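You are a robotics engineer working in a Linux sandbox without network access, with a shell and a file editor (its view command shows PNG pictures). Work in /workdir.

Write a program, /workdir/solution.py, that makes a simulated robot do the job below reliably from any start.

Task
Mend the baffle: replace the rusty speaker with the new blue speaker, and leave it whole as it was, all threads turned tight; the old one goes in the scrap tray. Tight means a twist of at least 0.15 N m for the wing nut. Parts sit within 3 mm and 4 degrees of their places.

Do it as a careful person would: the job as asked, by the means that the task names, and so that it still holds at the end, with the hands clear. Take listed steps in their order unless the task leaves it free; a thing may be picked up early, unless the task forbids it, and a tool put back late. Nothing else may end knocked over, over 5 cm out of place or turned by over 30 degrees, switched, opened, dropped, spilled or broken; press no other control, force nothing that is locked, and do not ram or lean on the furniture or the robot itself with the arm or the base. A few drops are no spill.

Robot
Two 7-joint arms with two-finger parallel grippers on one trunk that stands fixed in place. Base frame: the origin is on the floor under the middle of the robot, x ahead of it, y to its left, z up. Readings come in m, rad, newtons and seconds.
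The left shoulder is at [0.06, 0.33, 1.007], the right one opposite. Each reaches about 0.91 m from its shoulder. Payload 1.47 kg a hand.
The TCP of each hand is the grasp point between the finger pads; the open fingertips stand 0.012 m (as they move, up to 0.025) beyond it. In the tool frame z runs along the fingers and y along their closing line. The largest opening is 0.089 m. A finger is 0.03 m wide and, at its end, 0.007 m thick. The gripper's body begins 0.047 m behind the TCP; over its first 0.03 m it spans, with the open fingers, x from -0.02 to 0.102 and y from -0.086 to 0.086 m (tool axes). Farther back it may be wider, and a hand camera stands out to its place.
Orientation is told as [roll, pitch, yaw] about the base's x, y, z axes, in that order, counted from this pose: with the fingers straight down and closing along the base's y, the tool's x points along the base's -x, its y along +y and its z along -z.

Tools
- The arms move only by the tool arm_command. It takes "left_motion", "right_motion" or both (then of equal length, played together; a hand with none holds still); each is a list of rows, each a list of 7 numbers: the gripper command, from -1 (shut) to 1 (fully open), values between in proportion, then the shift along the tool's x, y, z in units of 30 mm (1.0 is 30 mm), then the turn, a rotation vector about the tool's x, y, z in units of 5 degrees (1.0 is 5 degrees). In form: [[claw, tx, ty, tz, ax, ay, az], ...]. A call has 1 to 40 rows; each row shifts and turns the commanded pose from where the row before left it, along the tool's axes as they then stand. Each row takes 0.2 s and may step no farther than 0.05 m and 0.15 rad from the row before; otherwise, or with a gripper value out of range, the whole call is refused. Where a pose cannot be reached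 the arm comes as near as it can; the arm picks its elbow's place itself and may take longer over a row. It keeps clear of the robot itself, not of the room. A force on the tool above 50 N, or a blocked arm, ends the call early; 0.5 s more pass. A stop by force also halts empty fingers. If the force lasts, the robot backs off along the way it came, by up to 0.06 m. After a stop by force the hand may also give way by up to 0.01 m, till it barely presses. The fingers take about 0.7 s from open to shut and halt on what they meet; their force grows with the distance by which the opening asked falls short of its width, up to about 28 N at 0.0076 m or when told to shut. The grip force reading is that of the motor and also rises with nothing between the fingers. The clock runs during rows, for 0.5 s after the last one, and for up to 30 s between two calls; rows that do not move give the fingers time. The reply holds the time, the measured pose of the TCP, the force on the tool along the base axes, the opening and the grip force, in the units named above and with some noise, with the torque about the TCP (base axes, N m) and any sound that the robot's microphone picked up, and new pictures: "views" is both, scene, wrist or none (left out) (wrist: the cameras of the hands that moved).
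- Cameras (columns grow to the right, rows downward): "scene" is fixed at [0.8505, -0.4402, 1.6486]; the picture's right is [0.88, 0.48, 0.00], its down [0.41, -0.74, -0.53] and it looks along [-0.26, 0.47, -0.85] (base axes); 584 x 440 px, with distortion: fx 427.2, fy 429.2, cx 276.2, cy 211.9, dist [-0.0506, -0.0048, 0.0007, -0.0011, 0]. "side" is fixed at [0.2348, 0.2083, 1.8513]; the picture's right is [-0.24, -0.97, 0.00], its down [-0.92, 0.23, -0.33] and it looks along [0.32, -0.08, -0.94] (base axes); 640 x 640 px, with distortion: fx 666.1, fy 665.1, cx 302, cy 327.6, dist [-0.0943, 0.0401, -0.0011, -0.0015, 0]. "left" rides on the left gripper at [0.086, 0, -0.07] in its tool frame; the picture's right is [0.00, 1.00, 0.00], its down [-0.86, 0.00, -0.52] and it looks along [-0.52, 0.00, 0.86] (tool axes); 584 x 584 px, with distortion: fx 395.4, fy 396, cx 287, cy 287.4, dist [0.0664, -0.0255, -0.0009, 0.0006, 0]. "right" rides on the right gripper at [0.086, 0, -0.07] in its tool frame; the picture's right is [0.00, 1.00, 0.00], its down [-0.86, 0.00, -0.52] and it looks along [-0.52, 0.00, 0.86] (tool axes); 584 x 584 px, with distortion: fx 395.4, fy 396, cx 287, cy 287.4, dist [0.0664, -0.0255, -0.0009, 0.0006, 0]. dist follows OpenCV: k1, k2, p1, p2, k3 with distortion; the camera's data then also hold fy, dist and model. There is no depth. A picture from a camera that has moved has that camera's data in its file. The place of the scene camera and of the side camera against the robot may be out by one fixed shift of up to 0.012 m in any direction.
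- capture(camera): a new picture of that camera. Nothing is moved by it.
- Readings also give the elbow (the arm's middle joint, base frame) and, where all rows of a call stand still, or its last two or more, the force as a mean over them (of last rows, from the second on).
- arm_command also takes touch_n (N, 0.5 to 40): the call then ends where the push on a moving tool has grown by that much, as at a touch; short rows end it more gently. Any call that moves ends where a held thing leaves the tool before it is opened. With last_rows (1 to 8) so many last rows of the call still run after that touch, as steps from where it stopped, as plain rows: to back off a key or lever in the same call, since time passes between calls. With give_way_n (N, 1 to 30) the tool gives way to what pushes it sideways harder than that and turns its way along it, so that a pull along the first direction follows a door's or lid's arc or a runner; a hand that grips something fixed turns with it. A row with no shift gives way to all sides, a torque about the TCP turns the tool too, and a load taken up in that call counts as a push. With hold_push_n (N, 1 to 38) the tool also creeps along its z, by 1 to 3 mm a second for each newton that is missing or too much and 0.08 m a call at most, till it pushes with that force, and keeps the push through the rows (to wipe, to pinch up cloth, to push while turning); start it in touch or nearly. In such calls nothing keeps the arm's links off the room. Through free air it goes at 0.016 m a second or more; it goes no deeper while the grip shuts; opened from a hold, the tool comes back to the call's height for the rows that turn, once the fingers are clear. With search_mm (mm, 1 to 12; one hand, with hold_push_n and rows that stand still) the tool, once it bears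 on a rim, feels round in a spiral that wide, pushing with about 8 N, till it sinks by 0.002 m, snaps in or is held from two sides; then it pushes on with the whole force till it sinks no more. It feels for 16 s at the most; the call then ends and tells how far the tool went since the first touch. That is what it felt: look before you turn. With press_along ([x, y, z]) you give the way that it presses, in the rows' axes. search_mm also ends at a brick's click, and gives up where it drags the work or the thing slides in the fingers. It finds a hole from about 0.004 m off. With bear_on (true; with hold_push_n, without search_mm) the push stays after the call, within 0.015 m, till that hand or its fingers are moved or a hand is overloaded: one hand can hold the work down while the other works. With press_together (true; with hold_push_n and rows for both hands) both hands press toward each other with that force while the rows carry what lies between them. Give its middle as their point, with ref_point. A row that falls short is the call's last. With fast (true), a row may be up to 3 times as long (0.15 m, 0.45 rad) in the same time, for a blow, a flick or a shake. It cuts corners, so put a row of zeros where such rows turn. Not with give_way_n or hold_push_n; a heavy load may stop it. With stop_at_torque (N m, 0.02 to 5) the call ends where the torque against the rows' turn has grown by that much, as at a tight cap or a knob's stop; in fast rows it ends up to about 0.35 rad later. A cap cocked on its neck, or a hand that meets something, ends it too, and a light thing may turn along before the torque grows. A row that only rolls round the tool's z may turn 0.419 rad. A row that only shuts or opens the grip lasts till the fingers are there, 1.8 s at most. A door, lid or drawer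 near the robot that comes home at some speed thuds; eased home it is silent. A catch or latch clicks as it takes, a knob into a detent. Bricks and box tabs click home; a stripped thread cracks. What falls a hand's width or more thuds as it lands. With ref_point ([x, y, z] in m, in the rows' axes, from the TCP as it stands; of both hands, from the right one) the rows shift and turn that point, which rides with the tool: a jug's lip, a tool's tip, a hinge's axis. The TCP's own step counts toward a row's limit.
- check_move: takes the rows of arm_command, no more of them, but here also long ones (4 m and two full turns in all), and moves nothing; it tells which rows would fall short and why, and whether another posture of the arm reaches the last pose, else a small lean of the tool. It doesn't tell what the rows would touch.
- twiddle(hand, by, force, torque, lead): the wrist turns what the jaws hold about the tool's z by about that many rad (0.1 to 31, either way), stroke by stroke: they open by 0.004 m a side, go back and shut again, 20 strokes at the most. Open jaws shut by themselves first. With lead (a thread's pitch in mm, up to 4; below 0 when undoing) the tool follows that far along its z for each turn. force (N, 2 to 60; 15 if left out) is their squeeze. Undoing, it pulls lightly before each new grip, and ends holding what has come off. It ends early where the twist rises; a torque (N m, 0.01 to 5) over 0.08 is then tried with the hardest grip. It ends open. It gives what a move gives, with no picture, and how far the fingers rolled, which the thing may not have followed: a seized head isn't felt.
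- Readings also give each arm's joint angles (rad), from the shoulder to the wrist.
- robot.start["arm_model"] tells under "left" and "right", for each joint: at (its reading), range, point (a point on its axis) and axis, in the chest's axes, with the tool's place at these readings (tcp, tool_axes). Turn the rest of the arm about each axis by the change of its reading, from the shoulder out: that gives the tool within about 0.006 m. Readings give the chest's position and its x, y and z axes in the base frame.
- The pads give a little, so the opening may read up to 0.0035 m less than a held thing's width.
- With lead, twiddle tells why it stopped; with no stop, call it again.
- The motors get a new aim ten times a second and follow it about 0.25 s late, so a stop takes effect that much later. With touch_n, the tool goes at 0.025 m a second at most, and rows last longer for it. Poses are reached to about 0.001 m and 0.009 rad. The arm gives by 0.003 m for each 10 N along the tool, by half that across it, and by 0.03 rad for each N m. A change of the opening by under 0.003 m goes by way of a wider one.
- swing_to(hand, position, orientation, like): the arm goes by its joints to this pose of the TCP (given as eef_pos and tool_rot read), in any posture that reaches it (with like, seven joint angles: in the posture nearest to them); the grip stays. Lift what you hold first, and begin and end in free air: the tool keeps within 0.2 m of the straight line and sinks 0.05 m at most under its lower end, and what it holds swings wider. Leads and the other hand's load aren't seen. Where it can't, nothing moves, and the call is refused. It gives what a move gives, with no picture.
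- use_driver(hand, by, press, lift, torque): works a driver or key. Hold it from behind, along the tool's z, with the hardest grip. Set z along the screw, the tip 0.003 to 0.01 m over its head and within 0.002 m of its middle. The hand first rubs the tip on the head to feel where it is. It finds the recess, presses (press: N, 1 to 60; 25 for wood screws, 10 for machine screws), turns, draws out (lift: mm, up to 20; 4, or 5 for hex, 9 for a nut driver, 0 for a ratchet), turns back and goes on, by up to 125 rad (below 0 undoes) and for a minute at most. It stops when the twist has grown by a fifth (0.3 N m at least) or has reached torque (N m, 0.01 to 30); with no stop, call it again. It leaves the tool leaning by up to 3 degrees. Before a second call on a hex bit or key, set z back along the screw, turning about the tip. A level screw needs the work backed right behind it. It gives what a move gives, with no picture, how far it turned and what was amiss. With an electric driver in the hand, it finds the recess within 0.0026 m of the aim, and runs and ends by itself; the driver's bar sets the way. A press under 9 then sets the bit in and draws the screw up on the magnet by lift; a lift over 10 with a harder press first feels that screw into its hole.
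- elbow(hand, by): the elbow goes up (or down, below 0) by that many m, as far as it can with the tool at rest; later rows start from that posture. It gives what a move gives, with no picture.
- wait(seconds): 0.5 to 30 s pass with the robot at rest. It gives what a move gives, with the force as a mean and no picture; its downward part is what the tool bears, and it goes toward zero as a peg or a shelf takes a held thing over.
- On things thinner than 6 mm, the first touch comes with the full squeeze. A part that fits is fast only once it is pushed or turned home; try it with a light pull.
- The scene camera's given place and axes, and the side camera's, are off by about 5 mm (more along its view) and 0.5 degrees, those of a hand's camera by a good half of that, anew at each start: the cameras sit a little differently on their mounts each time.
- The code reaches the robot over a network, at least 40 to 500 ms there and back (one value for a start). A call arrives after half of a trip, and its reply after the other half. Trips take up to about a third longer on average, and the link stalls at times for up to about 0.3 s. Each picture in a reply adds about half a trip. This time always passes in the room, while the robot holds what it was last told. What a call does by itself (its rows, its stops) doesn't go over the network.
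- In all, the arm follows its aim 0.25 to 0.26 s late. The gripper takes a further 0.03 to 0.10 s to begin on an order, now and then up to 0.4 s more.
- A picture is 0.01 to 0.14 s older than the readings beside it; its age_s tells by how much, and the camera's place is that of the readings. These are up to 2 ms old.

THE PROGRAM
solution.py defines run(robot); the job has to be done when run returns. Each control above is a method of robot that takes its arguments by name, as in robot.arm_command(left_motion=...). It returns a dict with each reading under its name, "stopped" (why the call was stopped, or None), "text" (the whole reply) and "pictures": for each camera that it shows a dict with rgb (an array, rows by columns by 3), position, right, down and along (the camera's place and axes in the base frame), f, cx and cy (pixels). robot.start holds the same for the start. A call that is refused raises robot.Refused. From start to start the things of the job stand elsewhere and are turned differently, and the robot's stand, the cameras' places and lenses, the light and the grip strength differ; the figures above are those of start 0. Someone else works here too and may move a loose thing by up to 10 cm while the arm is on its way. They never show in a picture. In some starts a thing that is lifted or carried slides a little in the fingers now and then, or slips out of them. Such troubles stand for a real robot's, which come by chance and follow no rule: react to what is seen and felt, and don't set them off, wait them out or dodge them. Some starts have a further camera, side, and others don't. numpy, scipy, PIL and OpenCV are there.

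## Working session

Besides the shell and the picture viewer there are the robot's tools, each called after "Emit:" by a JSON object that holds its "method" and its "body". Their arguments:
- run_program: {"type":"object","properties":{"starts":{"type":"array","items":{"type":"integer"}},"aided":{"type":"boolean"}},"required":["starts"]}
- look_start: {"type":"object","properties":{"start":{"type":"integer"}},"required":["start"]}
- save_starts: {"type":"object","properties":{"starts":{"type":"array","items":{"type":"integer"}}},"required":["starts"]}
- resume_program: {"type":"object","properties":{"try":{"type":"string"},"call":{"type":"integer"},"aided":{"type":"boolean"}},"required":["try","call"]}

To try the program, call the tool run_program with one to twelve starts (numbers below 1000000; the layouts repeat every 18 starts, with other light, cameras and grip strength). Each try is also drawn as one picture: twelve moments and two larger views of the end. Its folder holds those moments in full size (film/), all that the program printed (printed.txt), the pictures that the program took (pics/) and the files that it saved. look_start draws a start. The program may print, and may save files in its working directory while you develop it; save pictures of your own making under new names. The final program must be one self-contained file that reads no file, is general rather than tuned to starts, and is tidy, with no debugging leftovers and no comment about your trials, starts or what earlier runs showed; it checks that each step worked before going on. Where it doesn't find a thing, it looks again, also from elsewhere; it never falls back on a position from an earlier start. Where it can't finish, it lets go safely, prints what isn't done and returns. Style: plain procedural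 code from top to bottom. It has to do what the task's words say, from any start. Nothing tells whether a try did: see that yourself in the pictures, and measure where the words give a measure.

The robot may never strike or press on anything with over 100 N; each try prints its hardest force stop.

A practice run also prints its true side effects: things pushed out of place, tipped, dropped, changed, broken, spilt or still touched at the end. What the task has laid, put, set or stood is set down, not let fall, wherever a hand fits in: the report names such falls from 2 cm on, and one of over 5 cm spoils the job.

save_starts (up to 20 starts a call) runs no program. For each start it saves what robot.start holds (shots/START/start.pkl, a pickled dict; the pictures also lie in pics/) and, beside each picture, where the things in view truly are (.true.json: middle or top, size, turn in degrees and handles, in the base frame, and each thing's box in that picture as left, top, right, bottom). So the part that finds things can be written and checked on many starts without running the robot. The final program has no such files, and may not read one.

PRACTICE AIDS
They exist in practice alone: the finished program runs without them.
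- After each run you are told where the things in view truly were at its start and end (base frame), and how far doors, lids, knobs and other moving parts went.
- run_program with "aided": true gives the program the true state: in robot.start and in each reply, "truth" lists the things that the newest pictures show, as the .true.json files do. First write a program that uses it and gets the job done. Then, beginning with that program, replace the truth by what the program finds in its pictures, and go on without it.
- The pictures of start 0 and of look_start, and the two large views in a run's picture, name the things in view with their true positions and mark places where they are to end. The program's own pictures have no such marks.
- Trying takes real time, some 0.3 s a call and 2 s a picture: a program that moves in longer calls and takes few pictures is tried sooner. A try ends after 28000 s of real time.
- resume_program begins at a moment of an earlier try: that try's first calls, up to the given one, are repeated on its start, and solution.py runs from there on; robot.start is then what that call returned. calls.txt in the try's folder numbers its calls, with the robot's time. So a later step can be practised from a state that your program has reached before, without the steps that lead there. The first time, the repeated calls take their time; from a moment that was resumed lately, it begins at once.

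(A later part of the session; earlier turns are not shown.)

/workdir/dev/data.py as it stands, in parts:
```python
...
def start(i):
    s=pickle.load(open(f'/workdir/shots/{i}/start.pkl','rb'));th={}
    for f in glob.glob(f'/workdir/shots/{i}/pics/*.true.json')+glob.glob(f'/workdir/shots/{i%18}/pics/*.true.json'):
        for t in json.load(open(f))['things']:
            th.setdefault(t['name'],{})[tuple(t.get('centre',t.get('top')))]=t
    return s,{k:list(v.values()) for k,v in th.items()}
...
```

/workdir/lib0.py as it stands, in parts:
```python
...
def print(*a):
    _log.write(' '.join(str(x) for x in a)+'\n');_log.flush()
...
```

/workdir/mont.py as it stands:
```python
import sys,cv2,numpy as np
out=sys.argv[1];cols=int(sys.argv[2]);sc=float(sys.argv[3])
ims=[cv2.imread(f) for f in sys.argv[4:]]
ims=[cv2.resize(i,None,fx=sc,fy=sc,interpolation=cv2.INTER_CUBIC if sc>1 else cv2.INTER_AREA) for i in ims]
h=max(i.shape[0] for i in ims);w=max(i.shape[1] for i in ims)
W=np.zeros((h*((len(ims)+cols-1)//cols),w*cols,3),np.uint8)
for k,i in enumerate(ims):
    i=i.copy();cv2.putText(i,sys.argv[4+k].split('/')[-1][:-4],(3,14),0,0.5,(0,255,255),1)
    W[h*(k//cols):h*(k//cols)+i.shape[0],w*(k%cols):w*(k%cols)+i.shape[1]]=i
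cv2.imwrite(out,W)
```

```bash
cd /workdir; cat dev/data.py; echo ------; cat dev/t1.py; echo ------; cat dev/t2.py; echo -----; cat dev/t3.py; echo -----; cat dev/t4.py; echo ----; cat dev/t5.py; echo ----; cat dev/t6.py
```

```text
import pickle,json,glob,numpy as np,cv2
def start(i):
    s=pickle.load(open(f'/workdir/shots/{i}/start.pkl','rb'));th={}
    for f in glob.glob(f'/workdir/shots/{i}/pics/*.true.json')+glob.glob(f'/workdir/shots/{i%18}/pics/*.true.json'):
        for t in json.load(open(f))['things']:
            th.setdefault(t['name'],{})[tuple(t.get('centre',t.get('top')))]=t
    return s,{k:list(v.values()) for k,v in th.items()}
def shot(run,name):
    d=pickle.load(open(f'/workdir/runs/{run}/{name}.pkl','rb'));th={}
    for t in d['r'].get('truth',[]):th.setdefault(t['name'],[]).append(t)
    return d['pic'],d['last'],th
def proj(pic,P):
    q=(np.asarray(P)-pic['position'])@np.array([pic['right'],pic['down'],pic['along']]).T
    x,y=q[...,0]/q[...,2],q[...,1]/q[...,2];k1,k2,p1,p2,k3=pic['dist'];r2=x*x+y*y
    g=1+k1*r2+k2*r2*r2+k3*r2**3
    return np.stack([pic['f']*(x*g+2*p1*x*y+p2*(r2+2*x*x))+pic['cx'],pic['fy']*(y*g+p1*(r2+2*y*y)+2*p2*x*y)+pic['cy']],-1)
------
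exec(open('p0_head.py').read()+open('p1_see.py').read())
from data import start,shot
import time
np.set_printoptions(suppress=True,linewidth=200)
NM={'board':'baffle board','tray':'scrap tray','blue speaker':'blue speaker','ring':'clamp ring','rusty speaker':'rusty speaker'}
def sviews(i):
    s,th=start(i);return [make_view(k,p,s) for k,p in s['pictures'].items()],th
def rviews(run,names):
    out=[]
    for n in names:
        p,l,th=shot(run,n);v=make_view('left',p,l);v['th']=th;v['last']=l;out.append(v)
    return out
if __name__=='__main__':
  for i in range(36):
    vs,th=sviews(i);t0=time.time();o=''
    for sel in (vs,[v for v in vs if v['name']!='side']):
      for name,per in (('board',np.pi/2),('tray',np.pi/2),('blue speaker',None)):
        f=search(sel,ZONES[name],[0.6,0.15],0.7,[0.74],per,0.006);t=th[NM[name]][0]
        sec=[s for s,p in f if apart(p[:3,3],f[0][1][:3,3])>0.08];sec=sec[0] if sec else 0
        o+=' | %s %.2f/%.2f e%3.0f %3.0f'%(name[:4],f[0][0],sec,apart(f[0][1][:3,3],t['centre'])*1000,np.degrees(wrap(yaw_of(f[0][1])-np.radians(t['yaw']),np.pi/2)) if per else 0)
    print(i,o,'%.1f'%(time.time()-t0))
------
from t1 import *
import t1
def desc(p):return '%s yaw %.2f tilt %.2f'%((p[:3,3]*1000).round(2),np.degrees(yaw_of(p)),np.degrees(tilt_of(p)))
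def tr(v,name):
    t=v['th'][NM[name]][0];return '%s %s %s %s'%(t['centre'],t['yaw'],t['tilt'],t['foot_top_z'])
FLAT=np.array([.02,.02,0,0,0,.1]);FREE=np.array([.02,.02,.01,.1,.1,.1]);CAM=np.array([.003]*3+[.005]*3)
def calib(run):
    mount.clear()
    vs=rviews(run,['v%d'%i for i in range(8)]+['n0','p0'])
    g=search(vs[:4],ZONES['board'],[0.6,0.15],0.2,[0.74],np.pi/2)[0][1]
    b,q=fit(vs,'board',g,FLAT,(25,14,7,3,3),CAM)
    print(run,desc(b),'%.2f'%q,(mount['left']*1000).round(1));return b
def draw(v,name,pose,im=None):
    im=v['rgb'].copy() if im is None else im
    im[v['free']==0]=im[v['free']==0]//2+np.array([60,0,0],np.uint8)
    for kind,e in EDGES[name]:
        P,uv,n,_=trace(v,kind,e,pose,3)
        for a,b in zip(project(v,at(pose,P)),uv):
            cv2.circle(im,tuple(int(c) for c in b.round()),1,(0,255,0) if np.linalg.norm(a-b)<1 else (255,0,255),-1)
    return im
if __name__=='__main__':
  ims=[]
  for run in ('007_start0','007_start9','007_start10'):
    b=calib(run)
    for n in ('v1','v2','v6','w0','x0','x3','y0','y2','s0','s1','s2','z0','z1','z2','z3','r0','r1','r2','r3','r4','r5'):
      try:v=rviews(run,[n])[0]
      except FileNotFoundError:continue
      names=['rusty speaker'] if n[0] in 'vwxys' else ['blue speaker'] if n[0]=='z' else ['ring']
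      if n[0] in 'vw':names+=['ring']
      if n in('s1','s2'):names+=['tray']
      for name in names:
        if NM[name] not in v['th']:continue
        t=v['th'][NM[name]][0]
        if apart(t['centre'],v['last']['left_eef_pos'])>0.15:continue
        t0=time.time()
        zf=t['centre'][2]-t['size'][2]/2
        if n[0]=='r' and n!='r5' or n in('s0','s1'):sc,g=0,pose_of([t['centre'][0]+0.001,t['centre'][1]-0.001,zf+0.001],np.radians(t['yaw']+0.5))
        else:sc,g=search([v],ZONES[name],t['centre'],0.12,0.74+np.arange(0,0.06,0.008),np.pi/2 if name in('ring','tray') else None)[0]
        p,q=fit([v],name,g,FREE if name!='tray' else FLAT)
        print('  ',n,name[:5],'%.2f'%sc,(g[:3,3]*1000).round(),desc(p),'q %.2f'%q,'|',tr(v,name),'%.1fs'%(time.time()-t0))
        if n in('v1','x0','s0','s1','z1','r2','r3') and run!='007_start0' or n=='r2':ims.append(draw(v,name,p))
  ims=ims[:16]+[0*ims[0]]*(16-len(ims))
  cv2.imwrite('/tmp/m1.png',np.vstack([np.hstack(ims[k:k+4]) for k in (0,4,8,12)])[...,::-1])
-----
from t2 import *
ims=[]
for run in ('007_start0','007_start9','007_start10'):
    b=calib(run)
    vs=rviews(run,['z0','z1','z2','z3']);t=vs[0]['th']['blue speaker'][0]
    ws=rviews(run,['x0','x1','x2','x3']);u=ws[0]['th']['rusty speaker'][0]
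    for vv,tt,z,col in ((vs,t,0.74,'blue'),(ws,u,0.764,'rust')):
        g=pose_of([*tt['centre'][:2],z])
        for kind,rr,lo in ((col+' label',np.arange(0.0215,0.0236,0.0005),None),(col+' flange',np.arange(0.0815,0.0836,0.0005),0)):
            o=kind
            for r in rr:
                EDGES['x']=[(kind,arc(r,0.081,0.081) if lo is None else arc(r,0,0.008))]
                p,q=fit(vv,'x',g,np.array([.01,.01,0.01,0,0,0]));o+=' | r%.1f z%.1f q%.2f'%(r*1000,(p[2,3]-z)*1000,q)
            print(o,(p[:2,3]*1000).round(1))
        for k in (' label',' flange'):
            L=layer(vv[1],col+k);ims.append(np.clip((L-np.percentile(L,1))/(np.percentile(L,99.9)-np.percentile(L,1))*255,0,255).astype(np.uint8)[:420,80:500])
    vs=rviews(run,['w0','w1','w2','w3']);g=pose_of([*vs[0]['th']['clamp ring'][0]['centre'][:2],0.772],yaw_of(b))
    g,q=fit(vs,'ring',g,FREE);print('ring',desc(g),q)
    for nm,vv,g in (('w',vs,g),('r5',rviews(run,['r5']),None)):
      if g is None:
        t=vv[0]['th']['clamp ring'][0];g,q=fit(vv,'ring',pose_of([*t['centre'][:2],0.74],np.radians(t['yaw'])),FLAT)
      E=[]
      for v in vv:
        P,uv,n,_=trace(v,'steel',ring_edges(),g,3);d=((uv-project(v,at(g,P)))*n).sum(1)*np.linalg.norm(at(g,P)-v['position'],axis=1)/395*1000
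        E.append(np.c_[np.hypot(P[:,0],P[:,1]),d])
      E=np.concatenate(E);print(nm,'inner',np.median(E[E[:,0]<0.075,1]).round(2),'outer',np.median(E[abs(E[:,0]-0.087)<1e-4,1]).round(2),'lug',np.median(E[E[:,0]>0.088,1]).round(2))
cv2.imwrite('/tmp/m1.png',np.vstack([np.hstack(ims[k:k+4]) for k in (0,4,8)]))
-----
from t2 import *
run='007_start0';b=calib(run);ims=[]
for n in ('y5','y4','y6','y7','r0','r1','r2','p0','p1','p2','p3','n1'):
    v=rviews(run,[n])[0]
    for t in v['th'].get('wing nut',[]):
        c=np.array([*t['centre'][:2],t['foot_top_z'][0]]);P=pose_of(c,np.radians(t['yaw']))
        e=at(np.linalg.inv(P),camera_of(v)[0]);side=abs(e[1])/np.linalg.norm(e)
        u=project(v,c)
        if side>0.6 and (u>30).all() and (u<550).all() and np.linalg.norm(e)<0.22:
            X,Z=np.meshgrid(np.arange(-0.016,0.0161,0.0001),np.arange(0.02,-0.008,-0.0001))
            im=sample(v['rgb'],project(v,at(P,np.stack([X,0*X,Z],-1))));im[::20,::3]=(0,255,255);im[::3,::20]=(0,255,255);ims.append(im);print(n,e.round(3),t['yaw'])
ims=ims[:10]+[0*ims[0]]*(10-len(ims))
cv2.imwrite('/tmp/m1.png',np.vstack([np.hstack(ims[:5]),np.hstack(ims[5:])])[...,::-1])
run='007_start10';b=calib(run);vs=rviews(run,['s1','s2']);g=pose_of([.54,-.194,.74],np.radians(-74))
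for h in (0.107,0.108,0.109,0.11,0.111):
  for z in (0.028,0.03):
    EDGES['x']=[('tray', four_times(line([h, -0.09], [h, 0.09], [1, 0], np.nan, z, 30)))]
    p,q=fit(vs,'x',g,FLAT);print(h,z,desc(p),q)
----
from t2 import *
LEVEL=np.eye(3)[:2]
for run in ('007_start0','007_start9','007_start10'):
    b=calib(run)
    for n in ('n0','n1','n2','n3','p0','p1','p2','p3'):
        v=rviews(run,[n])[0];tcp=np.array(v['last']['left_eef_pos']);t0=time.time()
        t=min(v['th']['wing nut'],key=lambda t:np.linalg.norm(np.array(t['centre'])-tcp))
        if n[0]=='n':
            s=min((at(b,[sx*STUD_SPACING,sy*STUD_SPACING,STUD_TOP]) for sx,sy in CORNERS),key=lambda s:apart(s,tcp))
            p,q=fit_nut([v],[pose_of(s-UP*0.011,a) for a in np.arange(6)*np.pi/6],[UP],s)
            p2,q2=fit_nut([v],[pose_of(s-UP*0.014,a) for a in np.arange(6)*np.pi/6],LEVEL,s);x=' level %s %.2f'%(((p2[:2,3]-s[:2])*1000).round(1),q2)
        else:
            sp=brass_spots(v,tcp,0.03,0.777);x=str(len(sp))
            p,q=fit_nut([v],[pose_of(s-UP*0.007,a) for s in sp for a in np.arange(6)*np.pi/6],LEVEL)
        print('  ',n,desc(p),'q %.2f'%q,t['centre'],t['yaw'],t['foot_top_z'],x,'%.1fs'%(time.time()-t0))
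    for n in ('v1','w0','w2','x1','y4'):
        v=rviews(run,[n])[0];sp=brass_spots(v,b[:3,3],0.2,0.777);o=n
        for s in sp:
            p,q=fit_nut([v],[pose_of(s-UP*0.007,a) for a in np.arange(6)*np.pi/6],LEVEL)
            t=min(v['th']['wing nut'],key=lambda t:apart(t['centre'],s))
            o+=' | e%.1f y%.0f q%.2f'%(apart(p[:3,3],t['centre'])*1000,np.degrees(wrap(yaw_of(p)-np.radians(t['yaw']),np.pi)),q)
        print('  ',o)
    vs=rviews(run,['x0','x1','x2','x3'])
    for v in vs[:2]:
      p,q=fit([v],'rusty speaker',b@pose_of([0,0,RECESS_FLOOR]),FREE*[1,1,1,1,1,0]);pat=label_print([v],p);o=''
      for w in rviews(run,['z0','z1','z2','z3']):
        t=w['th']['blue speaker'][0];p,q=fit([w],'blue speaker',pose_of([*t['centre'][:2],0.74]),FREE*[1,1,1,1,1,0])
        a,m=label_turn(label_print([w],p),pat);o+=' %.1f(%.2f)'%(np.degrees(wrap(a+yaw_of(p)-np.radians(t['yaw']+90))),m)
      print('label',o)
----
from t1 import *
ims=[]
for i in range(18):
    a,th=sviews(i);b,_=sviews(i+18)
    mid=np.array([0.65,0.4]);half=0.5;cell=0.004
    m=np.max([np.prod(from_above([v],'mat',mid,half,0.74,cell),0) for v in a+b],0)
    m=cv2.morphologyEx((m>0.5).astype(np.uint8),cv2.MORPH_CLOSE,np.ones((3,3),np.uint8))
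    bl=np.array(th['blue speaker'][0]['centre'][:2]);cv2.circle(m,tuple(int(c) for c in (bl-mid+half)/cell),int(0.083/cell),0,-1)
    d=cv2.distanceTransform(m,cv2.DIST_L2,5)*cell
    x,y=grid(half,cell);ok=np.hypot(x+mid[0]-0.0855-0.06,y+mid[1]-0.33)<0.69
    k=np.unravel_index((d*ok).argmax(),d.shape);print(i,'%.3f'%d[k],(x[k]+mid[0]).round(2),(y[k]+mid[1]).round(2),bl)
    im=np.dstack([m*120,m*120+ok*60,m*120]).astype(np.uint8);cv2.circle(im,(int(k[1]),int(k[0])),int(0.109/cell),(0,0,255),1);ims.append(im)
cv2.imwrite('/tmp/m1.png',np.vstack([np.hstack(ims[k:k+6]) for k in (0,6,12)]))
```

```bash
cd /workdir; python - <<'E'
import json,glob,numpy as np
for s in range(18):
    things={}
    for f in glob.glob(f'shots/{s}/pics/*.true.json'):
        d=json.load(open(f))
        d=d if isinstance(d,list) else d.get('things',d)
        for t in d:
            things.setdefault(t['name'],t)
    b=things['baffle board'];bl=things.get('blue speaker');tr=things.get('scrap tray')
    print(s,'board',b['centre'][:2],b['yaw']+90,'blue',bl['centre'][:2],'tray',tr['centre'][:2],tr['yaw'],[k for k in things if k not in('baffle board','blue speaker','scrap tray','wing nut','clamp ring','rusty speaker')])
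E
cat runs/007_start9/log.txt | head -80; ls runs/007_start9
```

```text
0 board [0.621, 0.197] -13.0 blue [0.645, 0.507] tray [0.625, -0.173] -64.0 ['scrap']
1 board [0.694, 0.059] -2.0 blue [0.637, 0.339] tray [0.659, -0.285] -91.0 ['scrap']
2 board [0.657, 0.214] 5.0 blue [0.662, 0.525] tray [0.612, -0.152] -79.0 ['scrap']
3 board [0.724, 0.149] 9.0 blue [0.756, 0.475] tray [0.754, -0.172] -86.0 ['scrap']
4 board [0.638, 0.089] 8.0 blue [0.679, 0.391] tray [0.625, -0.247] -83.0 ['scrap']
5 board [0.587, 0.008] 3.0 blue [0.563, 0.366] tray [0.523, -0.324] -94.0 ['scrap']
6 board [0.706, 0.104] -3.0 blue [0.704, 0.474] tray [0.671, -0.234] -88.0 ['scrap']
7 board [0.54, 0.155] -17.0 blue [0.617, 0.512] tray [0.491, -0.189] -81.0 ['scrap', 'leaflet']
8 board [0.685, 0.272] -15.0 blue [0.676, 0.601] tray [0.688, -0.127] -88.0 ['scrap']
9 board [0.626, 0.154] -2.0 blue [0.701, 0.422] tray [0.671, -0.145] -93.0 ['scrap']
10 board [0.513, 0.144] -6.0 blue [0.554, 0.472] tray [0.54, -0.194] -74.0 ['scrap']
11 board [0.615, 0.06] 6.0 blue [0.61, 0.331] tray [0.606, -0.273] -75.0 ['scrap']
12 board [0.643, 0.056] 15.0 blue [0.69, 0.359] tray [0.636, -0.276] -71.0 ['scrap']
13 board [0.526, 0.119] 2.0 blue [0.498, 0.387] tray [0.606, -0.193] -108.0 ['scrap', 'leaflet']
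14 board [0.568, 0.23] -6.0 blue [0.563, 0.518] tray [0.581, -0.095] -69.0 ['scrap']
15 board [0.723, 0.125] -18.0 blue [0.761, 0.414] tray [0.762, -0.222] -93.0 ['scrap']
16 board [0.693, 0.122] 6.0 blue [0.623, 0.446] tray [0.632, -0.179] -87.0 ['scrap']
17 board [0.669, 0.058] 7.0 blue [0.704, 0.372] tray [0.721, -0.297] -91.0 ['scrap']
ik [ 0.09 -0.47  0.    2.25  0.    1.36  0.09] 6.556233306733984e-08
swing t4 p 399.7 -300.2 1049.6 yaw -3.14 F -1.0 0.7 -0.2 T -0.02 0.01 0.01 op 88.8 gf 0
ik [ 0.3   0.42  0.    1.45  0.    1.27 -2.3 ] 4.968552759142494e-06
swing t6 p 626.5 154.0 979.5 yaw 0.54 F -0.2 0.5 0.1 T 0.01 -0.01 -0.02 op 89.0 gf 0
go t7 p 600.3 138.5 959.9 yaw 0.54 F 1.0 0.8 -0.2 T -0.01 -0.02 0.02 op 89.0 gf 0
go t9 p 639.8 126.5 960.2 yaw 2.04 F -0.2 -0.1 0.2 T 0.03 0.02 -0.03 op 89.0 gf 0
go t10 p 652.1 167.4 959.8 yaw -2.64 F 0.1 0.1 0.2 T -0.03 0.00 0.02 op 89.0 gf 0
go t12 p 613.2 180.6 959.5 yaw -1.14 F -0.2 0.7 0.9 T 0.03 0.02 -0.03 op 89.0 gf 0
go t16 p 599.8 138.6 899.6 yaw 0.53 F -0.6 -1.2 -0.4 T -0.01 0.00 -0.01 op 89.0 gf 0
go t18 p 639.5 126.9 900.7 yaw 2.04 F 0.0 -0.9 -0.8 T -0.03 -0.05 0.05 op 89.0 gf 0
go t19 p 651.9 167.8 900.6 yaw -2.64 F 0.6 0.8 0.1 T 0.03 0.03 0.00 op 89.0 gf 0
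go t21 p 613.3 181.6 900.4 yaw -1.14 F -0.6 0.0 -0.9 T -0.01 -0.01 -0.02 op 89.0 gf 0
go t24 p 557.5 227.0 869.8 yaw 1.53 F -0.4 -0.3 -0.1 T 0.02 0.01 0.00 op 36.0 gf 0
go t25 p 557.1 226.7 829.9 yaw 1.54 F 1.1 0.1 -0.5 T 0.03 -0.01 -0.02 op 36.0 gf 0
go t26 p 558.5 226.6 808.3 yaw 1.54 F 0.3 0.5 -0.6 T 0.02 0.00 -0.01 op 36.0 gf 0
grip t27 p 558.0 226.6 807.8 yaw 1.54 F 0.1 -0.5 -0.4 T 0.01 -0.03 0.00 op 8.5 gf 0
half t32 p 558.1 226.5 808.8 yaw 1.53 F 0.0 -0.3 0.6 T 0.01 0.00 0.02 op 7.9 gf 0
half t37 p 557.7 226.6 809.0 yaw 1.54 F 0.2 -0.5 -0.2 T 0.02 -0.02 0.02 op 8.6 gf 0
half t42 p 557.7 226.2 808.7 yaw 1.54 F -0.8 0.8 0.5 T 0.01 -0.03 -0.01 op 7.6 gf 0
half t47 p 557.9 227.1 809.1 yaw 1.54 F 0.4 0.1 -0.5 T 0.00 -0.01 0.00 op 8.1 gf 0
half t52 p 558.0 225.7 810.0 yaw 1.54 F 0.5 0.3 0.4 T 0.04 -0.01 -0.02 op 8.5 gf 0
half t57 p 558.5 226.3 810.2 yaw 1.53 F 0.1 0.7 -0.3 T -0.01 -0.01 -0.04 op 9.0 gf 0
half t62 p 557.8 226.6 810.9 yaw 1.54 F 0.4 -0.9 -0.1 T -0.01 0.03 0.02 op 8.4 gf 0
half t67 p 557.9 225.9 811.1 yaw 1.54 F 0.5 -0.2 -0.5 T 0.02 -0.01 0.03 op 8.6 gf 0
half t72 p 558.3 225.8 812.2 yaw 1.54 F 0.5 0.2 -0.4 T 0.01 -0.02 -0.05 op 7.8 gf 0
half t77 p 557.3 225.8 812.1 yaw 1.54 F -0.5 -0.3 0.7 T -0.01 0.00 0.00 op 8.6 gf 0
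half t82 p 558.0 225.6 813.2 yaw 1.54 F 1.4 -0.1 -0.5 T -0.04 -0.08 0.04 op 7.7 gf 0
half t87 p 558.2 226.0 813.1 yaw 1.53 F -0.5 0.5 1.1 T 0.01 0.02 -0.01 op 8.6 gf 0
half t92 p 558.0 226.2 813.4 yaw 1.53 F 0.5 -0.2 0.6 T 0.01 0.00 0.03 op 7.9 gf 0
half t97 p 557.8 226.2 813.7 yaw 1.54 F -1.2 -0.1 1.2 T 0.01 -0.01 -0.01 op 7.9 gf 0
grip t98 p 557.7 226.2 813.7 yaw 1.54 F -0.2 -0.2 0.4 T -0.03 -0.01 -0.03 op 22.0 gf 0
go t99 p 558.2 226.3 806.5 yaw 1.54 F -0.5 -0.5 -0.3 T 0.04 0.05 -0.01 op 22.0 gf 0
grip t100 p 558.2 226.2 806.5 yaw 1.54 F -0.7 -0.2 0.4 T -0.03 -0.03 0.00 op 11.6 gf 28
pull t102 p 557.5 226.2 819.1 yaw 1.54 F -1.4 1.2 0.5 T 0.02 -0.01 0.02 op 11.6 gf 28
    nut [0.558, 0.226, 0.799] -91.0 0 [0.792, 0.807]
go t103 p 557.6 226.2 825.3 yaw 1.54 F -0.5 0.5 -0.2 T -0.01 -0.01 -0.02 op 11.6 gf 28
go t105 p 582.5 259.9 826.0 yaw -1.61 F 0.6 -0.5 -2.0 T 0.01 -0.01 -0.02 op 11.6 gf 28
go t106 p 582.0 260.5 805.1 yaw -1.60 F -0.1 1.0 -0.3 T -0.02 0.06 0.01 op 11.6 gf 27
down t108 p 582.4 259.8 796.6 yaw -1.60 F 0.9 -0.8 0.5 T -0.03 0.04 -0.01 op 11.6 gf 28 stopped in row 6 (left hand): the force on the tool changed by as much as was asked; the commanded pose now lies on the row's line, as far along as th
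grip t109 p 582.4 259.8 796.6 yaw -1.60 F -0.3 -0.4 -0.4 T -0.01 0.02 0.02 op 24.3 gf 0
go t110 p 583.8 259.7 830.4 yaw -1.61 F 0.3 -1.1 0.0 T 0.01 0.01 -0.02 op 24.3 gf 0
    nut [0.583, 0.26, 0.777] 89.0 0 [0.77, 0.784]
go t111 p 583.3 258.9 870.2 yaw -1.61 F 0.7 -0.1 0.0 T -0.01 0.02 0.05 op 24.3 gf 0
go t113 p 698.0 221.5 868.9 yaw 1.53 F 0.6 -0.8 0.3 T -0.01 0.03 -0.02 op 36.5 gf 0
go t114 p 697.8 222.3 830.9 yaw 1.53 F -1.4 0.7 0.5 T -0.01 -0.01 -0.02 op 36.5 gf 0
go t115 p 696.9 222.6 807.2 yaw 1.53 F 0.2 -0.1 -0.5 T 0.00 0.00 0.00 op 36.5 gf 0
grip t116 p 697.7 222.5 807.3 yaw 1.53 F 0.0 -0.4 0.1 T 0.00 0.00 0.00 op 8.3 gf 0
half t121 p 696.9 222.0 808.5 yaw 1.53 F -0.1 -0.3 -0.2 T 0.01 0.00 -0.01 op 7.9 gf 0
half t126 p 696.9 222.0 808.7 yaw 1.54 F 0.0 0.0 0.6 T -0.02 -0.04 0.00 op 8.2 gf 0
half t132 p 696.7 222.4 809.0 yaw 1.53 F -0.3 0.1 -0.2 T -0.05 -0.02 0.00 op 8.2 gf 0
half t136 p 696.8 222.1 809.5 yaw 1.54 F -0.1 -0.5 0.2 T 0.04 -0.01 0.03 op 8.2 gf 0
half t142 p 697.3 221.7 810.0 yaw 1.53 F 0.0 0.2 -0.6 T 0.01 0.00 -0.04 op 8.8 gf 0
half t147 p 696.9 222.0 809.9 yaw 1.53 F 0.1 0.1 0.5 T 0.00 0.02 0.01 op 8.8 gf 0
half t152 p 696.8 221.7 810.8 yaw 1.53 F -0.3 0.0 0.6 T 0.03 0.00 0.03 op 4.9 gf 10
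half t153 p 696.7 221.3 811.9 yaw 2.50 F 0.4 -1.1 0.0 T 0.07 0.01 0.00 op 8.0 gf 0 stopped in row 4 (left hand): the held thing left the tool; the commanded pose is now the measured one
go t154 p 697.4 222.3 812.2 yaw 2.51 F 0.4 -0.1 0.5 T -0.01 0.03 0.00 op 35.7 gf 0
go t156 p 697.3 222.2 812.4 yaw 1.54 F 0.2 -0.2 0.1 T 0.00 -0.01 -0.01 op 35.7 gf 0
grip t157 p 697.2 222.4 811.9 yaw 1.54 F -0.2 0.5 -0.1 T 0.01 -0.03 0.06 op 8.4 gf 1
half t162 p 697.2 222.5 812.2 yaw 1.55 F 0.3 1.1 0.0 T 0.01 -0.02 -0.01 op 8.6 gf 0
half t167 p 697.2 222.1 812.8 yaw 1.54 F 0.1 0.7 -0.1 T 0.00 0.02 -0.01 op 8.6 gf 0
half t172 p 697.1 222.2 813.1 yaw 1.54 F -0.4 0.8 0.5 T 0.00 -0.02 -0.04 op 8.6 gf 0
half t177 p 697.4 222.2 813.5 yaw 1.54 F -0.8 -0.6 -0.1 T 0.01 0.01 -0.01 op 8.2 gf 1
half t182 p 697.2 222.1 813.9 yaw 1.55 F -0.4 -0.8 -0.3 T -0.02 0.00 0.01 op 9.1 gf 0
half t186 p 697.3 222.4 814.3 yaw 1.54 F 0.6 0.2 0.2 T 0.01 -0.01 0.00 op 8.3 gf 0
grip t188 p 697.3 222.4 814.3 yaw 1.54 F -0.4 0.4 -0.6 T 0.01 -0.01 0.01 op 21.7 gf 0
go t189 p 697.5 222.5 807.0 yaw 1.54 F 0.1 0.2 0.6 T -0.01 0.01 0.01 op 21.7 gf 0
grip t190 p 697.5 222.5 805.9 yaw 1.54 F 0.6 0.1 -0.9 T 0.01 0.00 0.00 op 11.5 gf 28
pull t191 p 697.2 222.4 821.0 yaw 1.54 F 0.3 0.3 -0.3 T 0.01 -0.02 -0.01 op 11.5 gf 28
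    nut [0.697, 0.221, 0.802] 86.0 0 [0.795, 0.809]
go t192 p 697.7 222.9 826.6 yaw 1.54 F -0.2 0.2 -0.9 T 0.02 -0.01 0.05 op 11.5 gf 28
go t194 p 676.5 256.6 826.7 yaw -1.60 F 0.1 -0.5 -0.1 T 0.02 0.02 0.00 op 11.5 gf 28
go t195 p 676.9 255.9 806.1 yaw -1.60 F -0.1 -0.2 -0.6 T 0.05 -0.01 0.03 op 11.5 gf 28
down t197 p 676.9 256.7 796.2 yaw -1.60 F -0.5 0.0 0.4 T 0.01 -0.02 0.00 op 11.5 gf 28 stopped in row 7 (left hand): the force on the tool changed by as much as was asked; the commanded pose now lies on the row's line, as far along as th
grip t198 p 676.9 256.7 796.1 yaw -1.60 F 0.2 0.5 0.1 T -0.02 -0.06 -0.01 op 24.5 gf 0
go t200 p 676.5 256.3 829.5 yaw -1.61 F 0.0 -0.3 0.4 T 0.03 -0.01 0.02 op 24.5 gf 0
    nut [0.677, 0.258, 0.777] -94.0 0 [0.77, 0.784]
go t201 p 676.1 255.7 869.5 yaw -1.61 F 0.4 -1.0 -0.8 T 0.01 0.05 -0.03 op 24.5 gf 0
go t203 p 692.9 82.4 869.2 yaw 1.54 F -0.9 0.1 0.9 T -0.03 -0.03 -0.03 op 36.4 gf 0
go t205 p 692.5 83.1 829.6 yaw 1.54 F 0.9 0.1 -0.4 T -0.01 -0.01 0.02 op 36.4 gf 0
go t206 p 691.9 83.1 807.2 yaw 1.54 F 0.3 0.0 -0.6 T -0.01 -0.03 -0.03 op 36.4 gf 0
calls.txt
film
film.png
h0.pkl
h0.png
h1.pkl
h1.png
h2.pkl
h2.png
h3.pkl
h3.png
log.txt
n0.pkl
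n0.png
n1.pkl
n1.png
n2.pkl
n2.png
n3.pkl
n3.png
p0.pkl
p0.png
p1.pkl
p1.png
p2.pkl
p2.png
p3.pkl
p3.png
pics
printed.txt
r0.pkl
r0.png
r1.pkl
r1.png
r2.pkl
r2.png
r3.pkl
r3.png
r3s.pkl
r3s.png
r4.pkl
r4.png
r5.pkl
r5.png
s0.pkl
s0.png
solution.py
v0.pkl
v0.png
v1.pkl
v1.png
v2.pkl
v2.png
v3.pkl
v3.png
v4.pkl
v4.png
v5.pkl
v5.png
v6.pkl
v6.png
v7.pkl
v7.png
w0.pkl
w0.png
w1.pkl
w1.png
w2.pkl
w2.png
w3.pkl
w3.png
x0.pkl
x0.png
x1.pkl
x1.png
x2.pkl
x2.png
x3.pkl
x3.png
y0.pkl
y0.png
y1.pkl
y1.png
y2.pkl
y2.png
y3.pkl
y3.png
y4.pkl
y4.png
y5.pkl
y5.png
y6.pkl
y6.png
y7.pkl
y7.png
z0.pkl
z0.png
z1.pkl
z1.png
z2.pkl
z2.png
z3.pkl
z3.png
```

View /workdir/start0/pics/000_side.png

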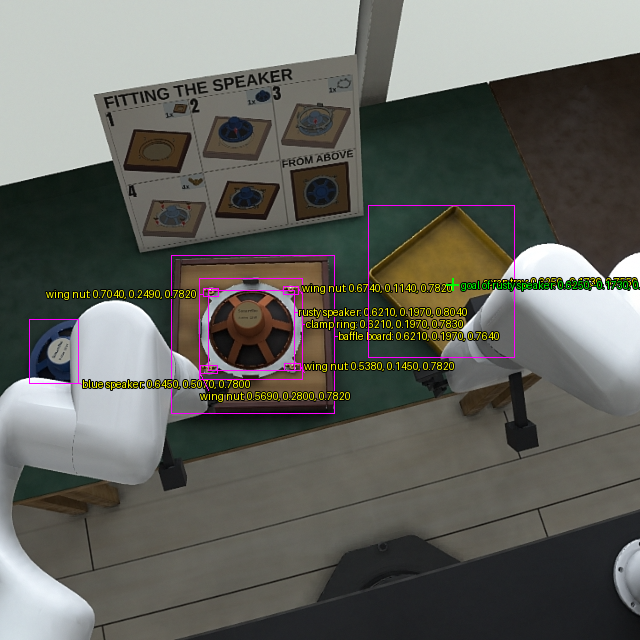

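View /workdir/start0/pics/000_scene.png

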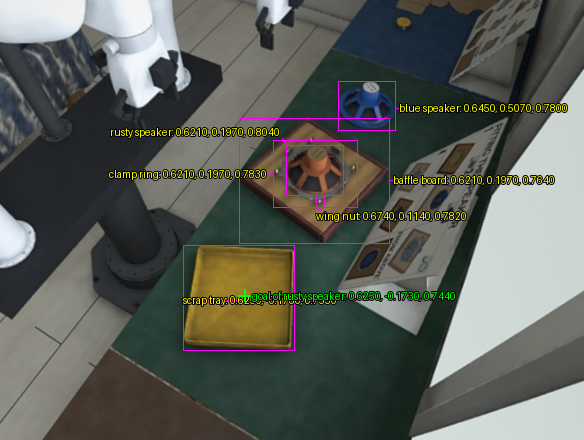

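```bash
cd /workdir/runs/007_start9; python ../../mont.py /tmp/m.png 4 0.72 v1.png n0.png h0.png p0.png r0.png r2.png r3.png r5.png x0.png s0.png y0.png z1.png; sed -n 130,230p log.txt | cut -c1-220
```

```text
pull t372 p 554.1 87.1 820.0 yaw 1.53 F -0.2 0.3 -0.9 T 0.03 0.00 0.01 op 11.7 gf 28
    nut [0.554, 0.087, 0.801] -93.0 0 [0.794, 0.808]
go t372 p 553.5 87.4 825.7 yaw 1.53 F -0.8 1.4 0.8 T 0.01 -0.02 0.00 op 11.7 gf 28
go t373 p 575.0 51.8 826.2 yaw 1.53 F 0.0 0.4 -0.2 T 0.00 0.00 -0.01 op 11.7 gf 28
go t374 p 575.3 51.8 805.7 yaw 1.53 F -0.2 0.4 0.9 T 0.01 0.04 -0.03 op 11.7 gf 28
down t376 p 575.3 52.1 795.9 yaw 1.53 F -0.2 0.4 0.4 T -0.01 -0.02 0.00 op 11.7 gf 28 stopped in row 7 (left hand): the force on the tool changed by as much as was asked; the commanded pose now lies on the row's line, as
grip t377 p 575.3 52.1 795.9 yaw 1.53 F 0.5 -0.5 -0.4 T -0.06 0.02 0.03 op 24.4 gf 0
go t378 p 575.3 51.6 830.3 yaw 1.53 F 0.0 0.0 -1.0 T 0.01 -0.02 -0.04 op 24.4 gf 0
    nut [0.575, 0.052, 0.777] -93.0 0 [0.77, 0.784]
go t379 p 575.3 51.3 869.4 yaw 1.53 F 0.3 0.1 -1.1 T 0.00 0.04 -0.01 op 24.4 gf 0
go t381 p 599.6 139.8 960.2 yaw 0.54 F -0.8 0.1 -0.5 T 0.00 0.01 -0.02 op 88.9 gf 0
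go t382 p 639.6 125.9 959.6 yaw 2.04 F 0.1 1.1 0.0 T 0.00 0.02 0.00 op 88.9 gf 0
go t384 p 652.6 168.5 959.8 yaw -2.64 F -1.1 -0.6 -0.4 T -0.03 -0.02 0.00 op 88.9 gf 0
go t386 p 614.1 182.2 961.1 yaw -1.14 F -0.3 -0.2 0.0 T -0.05 -0.01 0.00 op 88.9 gf 0
go t388 p 629.1 240.0 879.0 yaw 3.10 F 0.2 0.7 -0.5 T -0.04 0.03 0.01 op 19.6 gf 0
go t389 p 628.6 240.4 829.5 yaw 3.11 F 0.0 0.5 -0.2 T -0.02 -0.01 0.00 op 19.6 gf 0
go t390 p 629.4 240.2 802.7 yaw 3.11 F -0.8 0.6 0.0 T 0.01 0.01 -0.04 op 19.6 gf 0
grip t391 p 629.0 240.0 802.2 yaw 3.11 F -0.3 0.1 -0.2 T -0.04 0.12 -0.07 op 2.6 gf 26
lift t395 p 628.8 240.2 825.2 yaw 3.11 F 0.4 -0.7 -1.8 T 0.17 -0.03 0.01 op 3.4 gf 25
     clamp ring [0.625, 0.155, 0.804] -92.0 1 [0.792, 0.817]
go t397 p 629.1 239.7 900.1 yaw 3.11 F -0.7 0.4 -1.4 T 0.16 -0.01 0.02 op 3.4 gf 25
     clamp ring [0.626, 0.154, 0.879] -92.0 1 [0.866, 0.892]
go t403 p 671.3 689.9 900.8 yaw 3.11 F -0.2 0.1 -1.9 T 0.18 -0.04 -0.02 op 3.4 gf 25 left hand out of reach, approached as far as the arm can: row 24 (row 24: the arm is stretched; short by 0.009 m and 0.0 rad)
go t405 p 671.8 717.1 790.1 yaw 3.11 F 0.2 0.3 -2.1 T 0.14 -0.02 0.01 op 3.4 gf 26
     clamp ring [0.668, 0.632, 0.769] -92.0 1 [0.757, 0.782]
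down t408 p 672.1 717.1 770.2 yaw 3.11 F 0.2 0.6 -0.5 T 0.06 -0.01 0.01 op 2.8 gf 25 stopped in row 13 (left hand): the force on the tool changed by as much as was asked; the commanded pose now lies on the row's line, as
grip t410 p 671.7 718.1 768.9 yaw 3.11 F 0.4 -0.7 -0.3 T -0.01 0.00 0.01 op 19.7 gf 0
go t412 p 671.5 718.1 789.0 yaw 3.11 F -0.5 0.0 0.0 T -0.01 0.01 0.00 op 19.7 gf 0 left hand out of reach, approached as far as the arm can: row 1 (row 1: the arm is stretched; short by 0.01 m and 0.0 rad)
go t413 p 669.9 631.8 917.5 yaw 3.11 F -0.8 0.4 -0.8 T -0.04 0.04 -0.01 op 88.8 gf 0
     clamp ring [0.669, 0.632, 0.751] -92.0 0 [0.74, 0.762]
go t417 p 624.6 154.8 958.3 yaw 3.10 F -0.3 -0.7 -0.5 T 0.00 0.02 0.01 op 88.8 gf 0
go t420 p 599.3 138.5 957.7 yaw 0.54 F 0.8 0.0 0.2 T 0.03 0.01 0.03 op 88.8 gf 0
go t422 p 639.2 127.1 957.2 yaw 2.04 F 0.1 -0.2 -0.5 T 0.00 0.00 0.01 op 88.8 gf 0
go t424 p 650.2 167.6 957.1 yaw -2.64 F 0.4 -0.1 -0.5 T 0.03 0.03 -0.03 op 88.8 gf 0
go t426 p 612.2 181.4 958.3 yaw -1.14 F 0.9 0.0 0.4 T -0.04 0.02 0.00 op 88.8 gf 0
go t428 p 624.8 154.3 898.1 yaw 2.83 F -0.5 0.1 0.8 T 0.03 -0.02 0.00 op 88.8 gf 0
go t429 p 624.2 154.9 835.1 yaw 2.84 F 0.7 -0.2 0.3 T 0.01 0.03 0.00 op 88.8 gf 0
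grip t430 p 624.2 155.0 835.4 yaw 2.84 F -0.7 0.1 0.4 T 0.26 -0.10 -0.06 op 52.2 gf 28
lift t434 p 624.2 154.2 857.4 yaw 2.84 F 0.2 0.1 -5.2 T 0.02 0.01 0.01 op 52.2 gf 28
go t435 p 623.9 154.2 927.5 yaw 2.84 F -0.2 0.3 -5.5 T 0.01 0.02 -0.01 op 52.2 gf 28
     rusty speaker [0.625, 0.154, 0.896] -92.0 0 [0.856, 0.937]
go t441 p 670.2 632.5 930.4 yaw 2.84 F -0.7 0.5 -4.3 T -0.02 0.04 -0.01 op 52.2 gf 28
go t443 p 670.3 632.4 841.2 yaw 2.84 F 0.4 -0.1 -4.2 T -0.01 0.01 0.02 op 52.2 gf 28
down t445 p 670.7 632.8 823.2 yaw 2.84 F 1.3 -0.5 -2.3 T 0.05 -0.10 0.02 op 52.2 gf 28 stopped in row 11 (left hand): the force on the tool changed by as much as was asked; the commanded pose now lies on the row's line, 
grip t447 p 670.5 632.8 822.2 yaw 2.84 F 0.1 0.6 -0.6 T -0.03 0.01 0.01 op 88.9 gf 0
go t449 p 669.6 632.0 959.3 yaw 2.84 F -0.7 -0.9 -1.7 T -0.02 -0.01 -0.02 op 88.9 gf 0
go t452 p 627.7 153.5 958.5 yaw 2.84 F -0.6 -0.5 0.5 T 0.03 -0.02 -0.02 op 88.9 gf 0
go t454 p 600.7 138.3 958.3 yaw 0.54 F 0.6 0.2 -0.7 T -0.02 0.00 0.05 op 88.9 gf 0
go t456 p 640.7 127.3 958.8 yaw 2.04 F 0.2 -0.5 -0.1 T 0.00 0.00 0.00 op 88.9 gf 0
go t458 p 652.8 167.9 958.8 yaw -2.64 F 0.2 -0.6 0.3 T 0.01 0.01 -0.02 op 88.9 gf 0
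go t460 p 613.2 180.1 958.0 yaw -1.14 F 0.2 -0.2 0.3 T 0.02 0.01 -0.02 op 88.9 gf 0
go t463 p 600.2 138.5 859.4 yaw 0.54 F -0.6 0.4 0.7 T -0.01 -0.06 0.00 op 88.9 gf 0
go t465 p 640.1 127.2 857.7 yaw 2.04 F -0.3 0.4 0.1 T -0.01 0.00 0.02 op 88.9 gf 0
go t466 p 651.7 168.8 857.6 yaw -2.64 F -0.7 0.0 0.6 T 0.00 0.01 0.02 op 88.9 gf 0
go t468 p 613.8 181.7 859.0 yaw -1.14 F -0.3 -0.5 0.7 T -0.02 0.01 0.01 op 88.9 gf 0
go t470 p 566.7 155.3 859.0 yaw 3.10 F 0.5 0.2 -0.2 T 0.02 0.00 0.02 op 0.1 gf 23
go t472 p 520.4 158.1 828.3 yaw 1.53 F -0.1 -0.5 0.3 T -0.03 0.00 0.01 op 0.1 gf 23
go t473 p 521.2 158.1 804.9 yaw 1.53 F 0.7 0.1 0.0 T 0.00 0.02 -0.01 op 0.1 gf 23
probe t474 p 520.9 158.1 794.5 yaw 1.53 F 0.5 -0.4 1.0 T 0.00 0.01 -0.01 op 0.1 gf 23 stopped in row 7 (left hand): the force on the tool changed by as much as was asked; the commanded pose now lies on the row's line, as
go t476 p 520.0 157.7 829.6 yaw 1.54 F -0.1 -0.3 -1.0 T -0.03 0.00 0.05 op 0.1 gf 23
go t476 p 493.5 158.1 829.4 yaw 1.54 F -0.2 -0.3 0.4 T 0.01 -0.02 0.02 op 0.1 gf 23
go t477 p 494.3 159.0 804.4 yaw 1.54 F 0.7 0.3 -0.3 T 0.00 0.02 0.02 op 0.1 gf 23
probe t479 p 495.1 158.1 798.4 yaw 1.54 F -0.9 0.6 0.4 T -0.01 0.01 -0.01 op 0.1 gf 22 stopped in row 5 (left hand): the force on the tool changed by as much as was asked; the commanded pose now lies on the row's line, a
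go t479 p 494.8 158.4 829.6 yaw 1.53 F -1.2 0.3 -1.1 T -0.04 -0.02 0.02 op 0.1 gf 23
go t481 p 627.3 154.2 830.2 yaw 1.53 F 0.0 0.7 0.4 T 0.02 -0.02 -0.01 op 0.1 gf 22
go t482 p 626.7 154.1 805.1 yaw 1.53 F -1.1 -0.1 -0.9 T -0.01 0.00 -0.03 op 0.1 gf 23
probe t486 p 625.7 153.9 776.5 yaw 1.53 F 1.1 -0.2 0.3 T 0.02 -0.01 0.03 op 0.1 gf 22 stopped in row 17 (left hand): the force on the tool changed by as much as was asked; the commanded pose now lies on the row's line, a
go t487 p 624.8 154.4 829.5 yaw 1.54 F 0.7 -0.4 -0.2 T -0.01 0.00 0.01 op 0.1 gf 23
go t488 p 626.5 154.8 950.2 yaw 2.84 F 0.6 -1.4 -0.4 T -0.02 0.01 0.02 op 88.8 gf 0
go t490 p 683.9 397.7 959.0 yaw 0.98 F 0.0 0.5 0.3 T 0.01 -0.01 0.00 op 88.8 gf 0
go t492 p 724.8 403.1 959.6 yaw 2.49 F -0.3 -0.7 0.3 T 0.00 0.03 -0.02 op 88.8 gf 0
go t494 p 718.9 446.2 960.2 yaw -2.19 F 0.1 -0.5 1.1 T 0.02 -0.03 -0.02 op 88.8 gf 0
go t496 p 677.9 441.5 959.7 yaw -0.69 F -0.4 1.1 0.9 T 0.02 0.03 -0.01 op 88.8 gf 0
```

View /tmp/m.png

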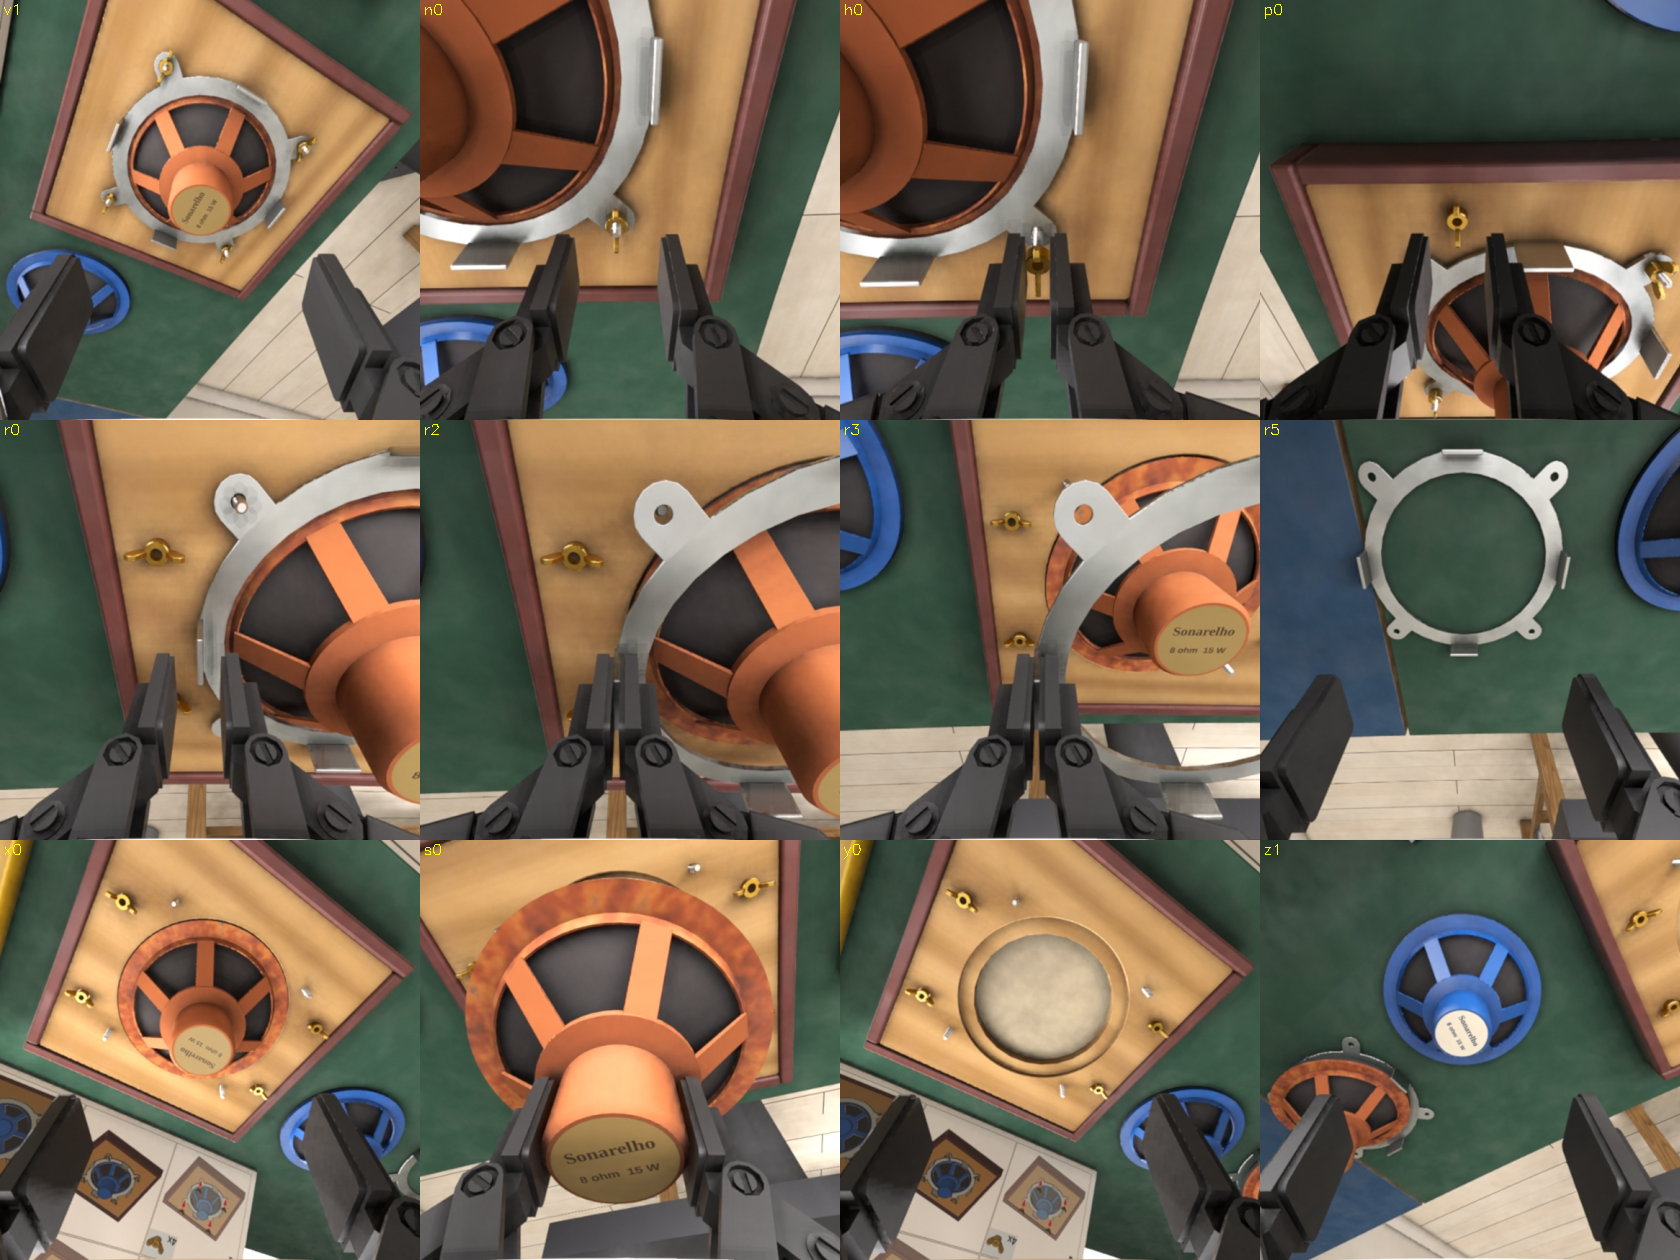

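```bash
cd /workdir/runs; grep -h -o "stopped in row.*" */log.txt | sed 's/row [0-9]*/row N/' | cut -c1-200 | sort | uniq -c | sort -rn | head; echo; grep -h -i "search\|felt\|sank" */log.txt | cut -c1-420 | head -12; echo; grep -h -i -B2 -A3 "torque against\|twist" 006*/log.txt 005*/log.txt | cut -c1-260 | head -70; python - <<'E'
import pickle
s=pickle.load(open('/workdir/shots/0/start.pkl','rb'));print([k for k in s]);print(s['arm_model']['left']['range'],s['stopped'])
E
```

```text
     22 stopped in row N (left hand): the force on the tool changed by as much as was asked; the commanded pose now lies on the row's line, as far along as th
      6 stopped in row N (left hand): the force on the tool changed by as much as was asked; the commanded pose now lies on the row's line, as far along as t
      4 stopped in row N (left hand): the held thing left the tool; the commanded pose is now the measured one
      4 stopped in row N (left hand): the force on the tool changed by as much as was asked; the commanded pose now lies on the row's line, as far along as the tool got"]
      2 stopped in row N (left hand): the torque grew by the amount asked; the commanded pose is now the measured one
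      2 stopped in row N (left hand): it sank and bears again, or is held from two sides; the commanded pose is now the measured one
      1 stopped in row N (left hand): the force on the tool passed its limit at 50 N (the readings are from after the stop); the commanded pose is now the mea

search t87 p 582.5 277.3 806.2 yaw 1.66 F 0.0 -0.5 1.8 T 0.02 -0.04 0.00 op 11.2 gf 28 the left tool went since the first touch: [-0.0026, -0.0005, -0.0092] stopped in row 3 (left hand): it sank and bears again, or is held from two sides; the commanded pose is now the measured one
search t88 p 559.3 149.0 814.8 yaw 1.71 F 0.3 -0.6 -0.1 T -0.02 -0.02 -0.04 op 2.5 gf 24 the left tool went since the first touch: [-0.0014, 0.0001, -0.0001] stopped in row 3 (left hand): it sank and bears again, or is held from two sides; the commanded pose is now the measured one

['stopped', 'text', 'time', 'left_eef_pos', 'left_tool_rot', 'left_wrist_force', 'left_ft_torque', 'left_opening', 'left_grasp_force', 'left_joint angles', 'left_elbow', 'right_eef_pos', 'right_tool_rot', 'right_wrist_force', 'right_ft_torque', 'right_opening', 'right_grasp_force', 'right_joint angles', 'right_elbow', 'chest position', 'chest axes', 'pictures', 'arm_model']
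[[-3.05433, 3.05433], [-2.02458, 2.05949], [-3.05433, 3.05433], [-0.05236, 3.15905], [-3.05433, 3.05433], [-1.65806, 3.10669], [-3.05433, 3.05433]] None
```

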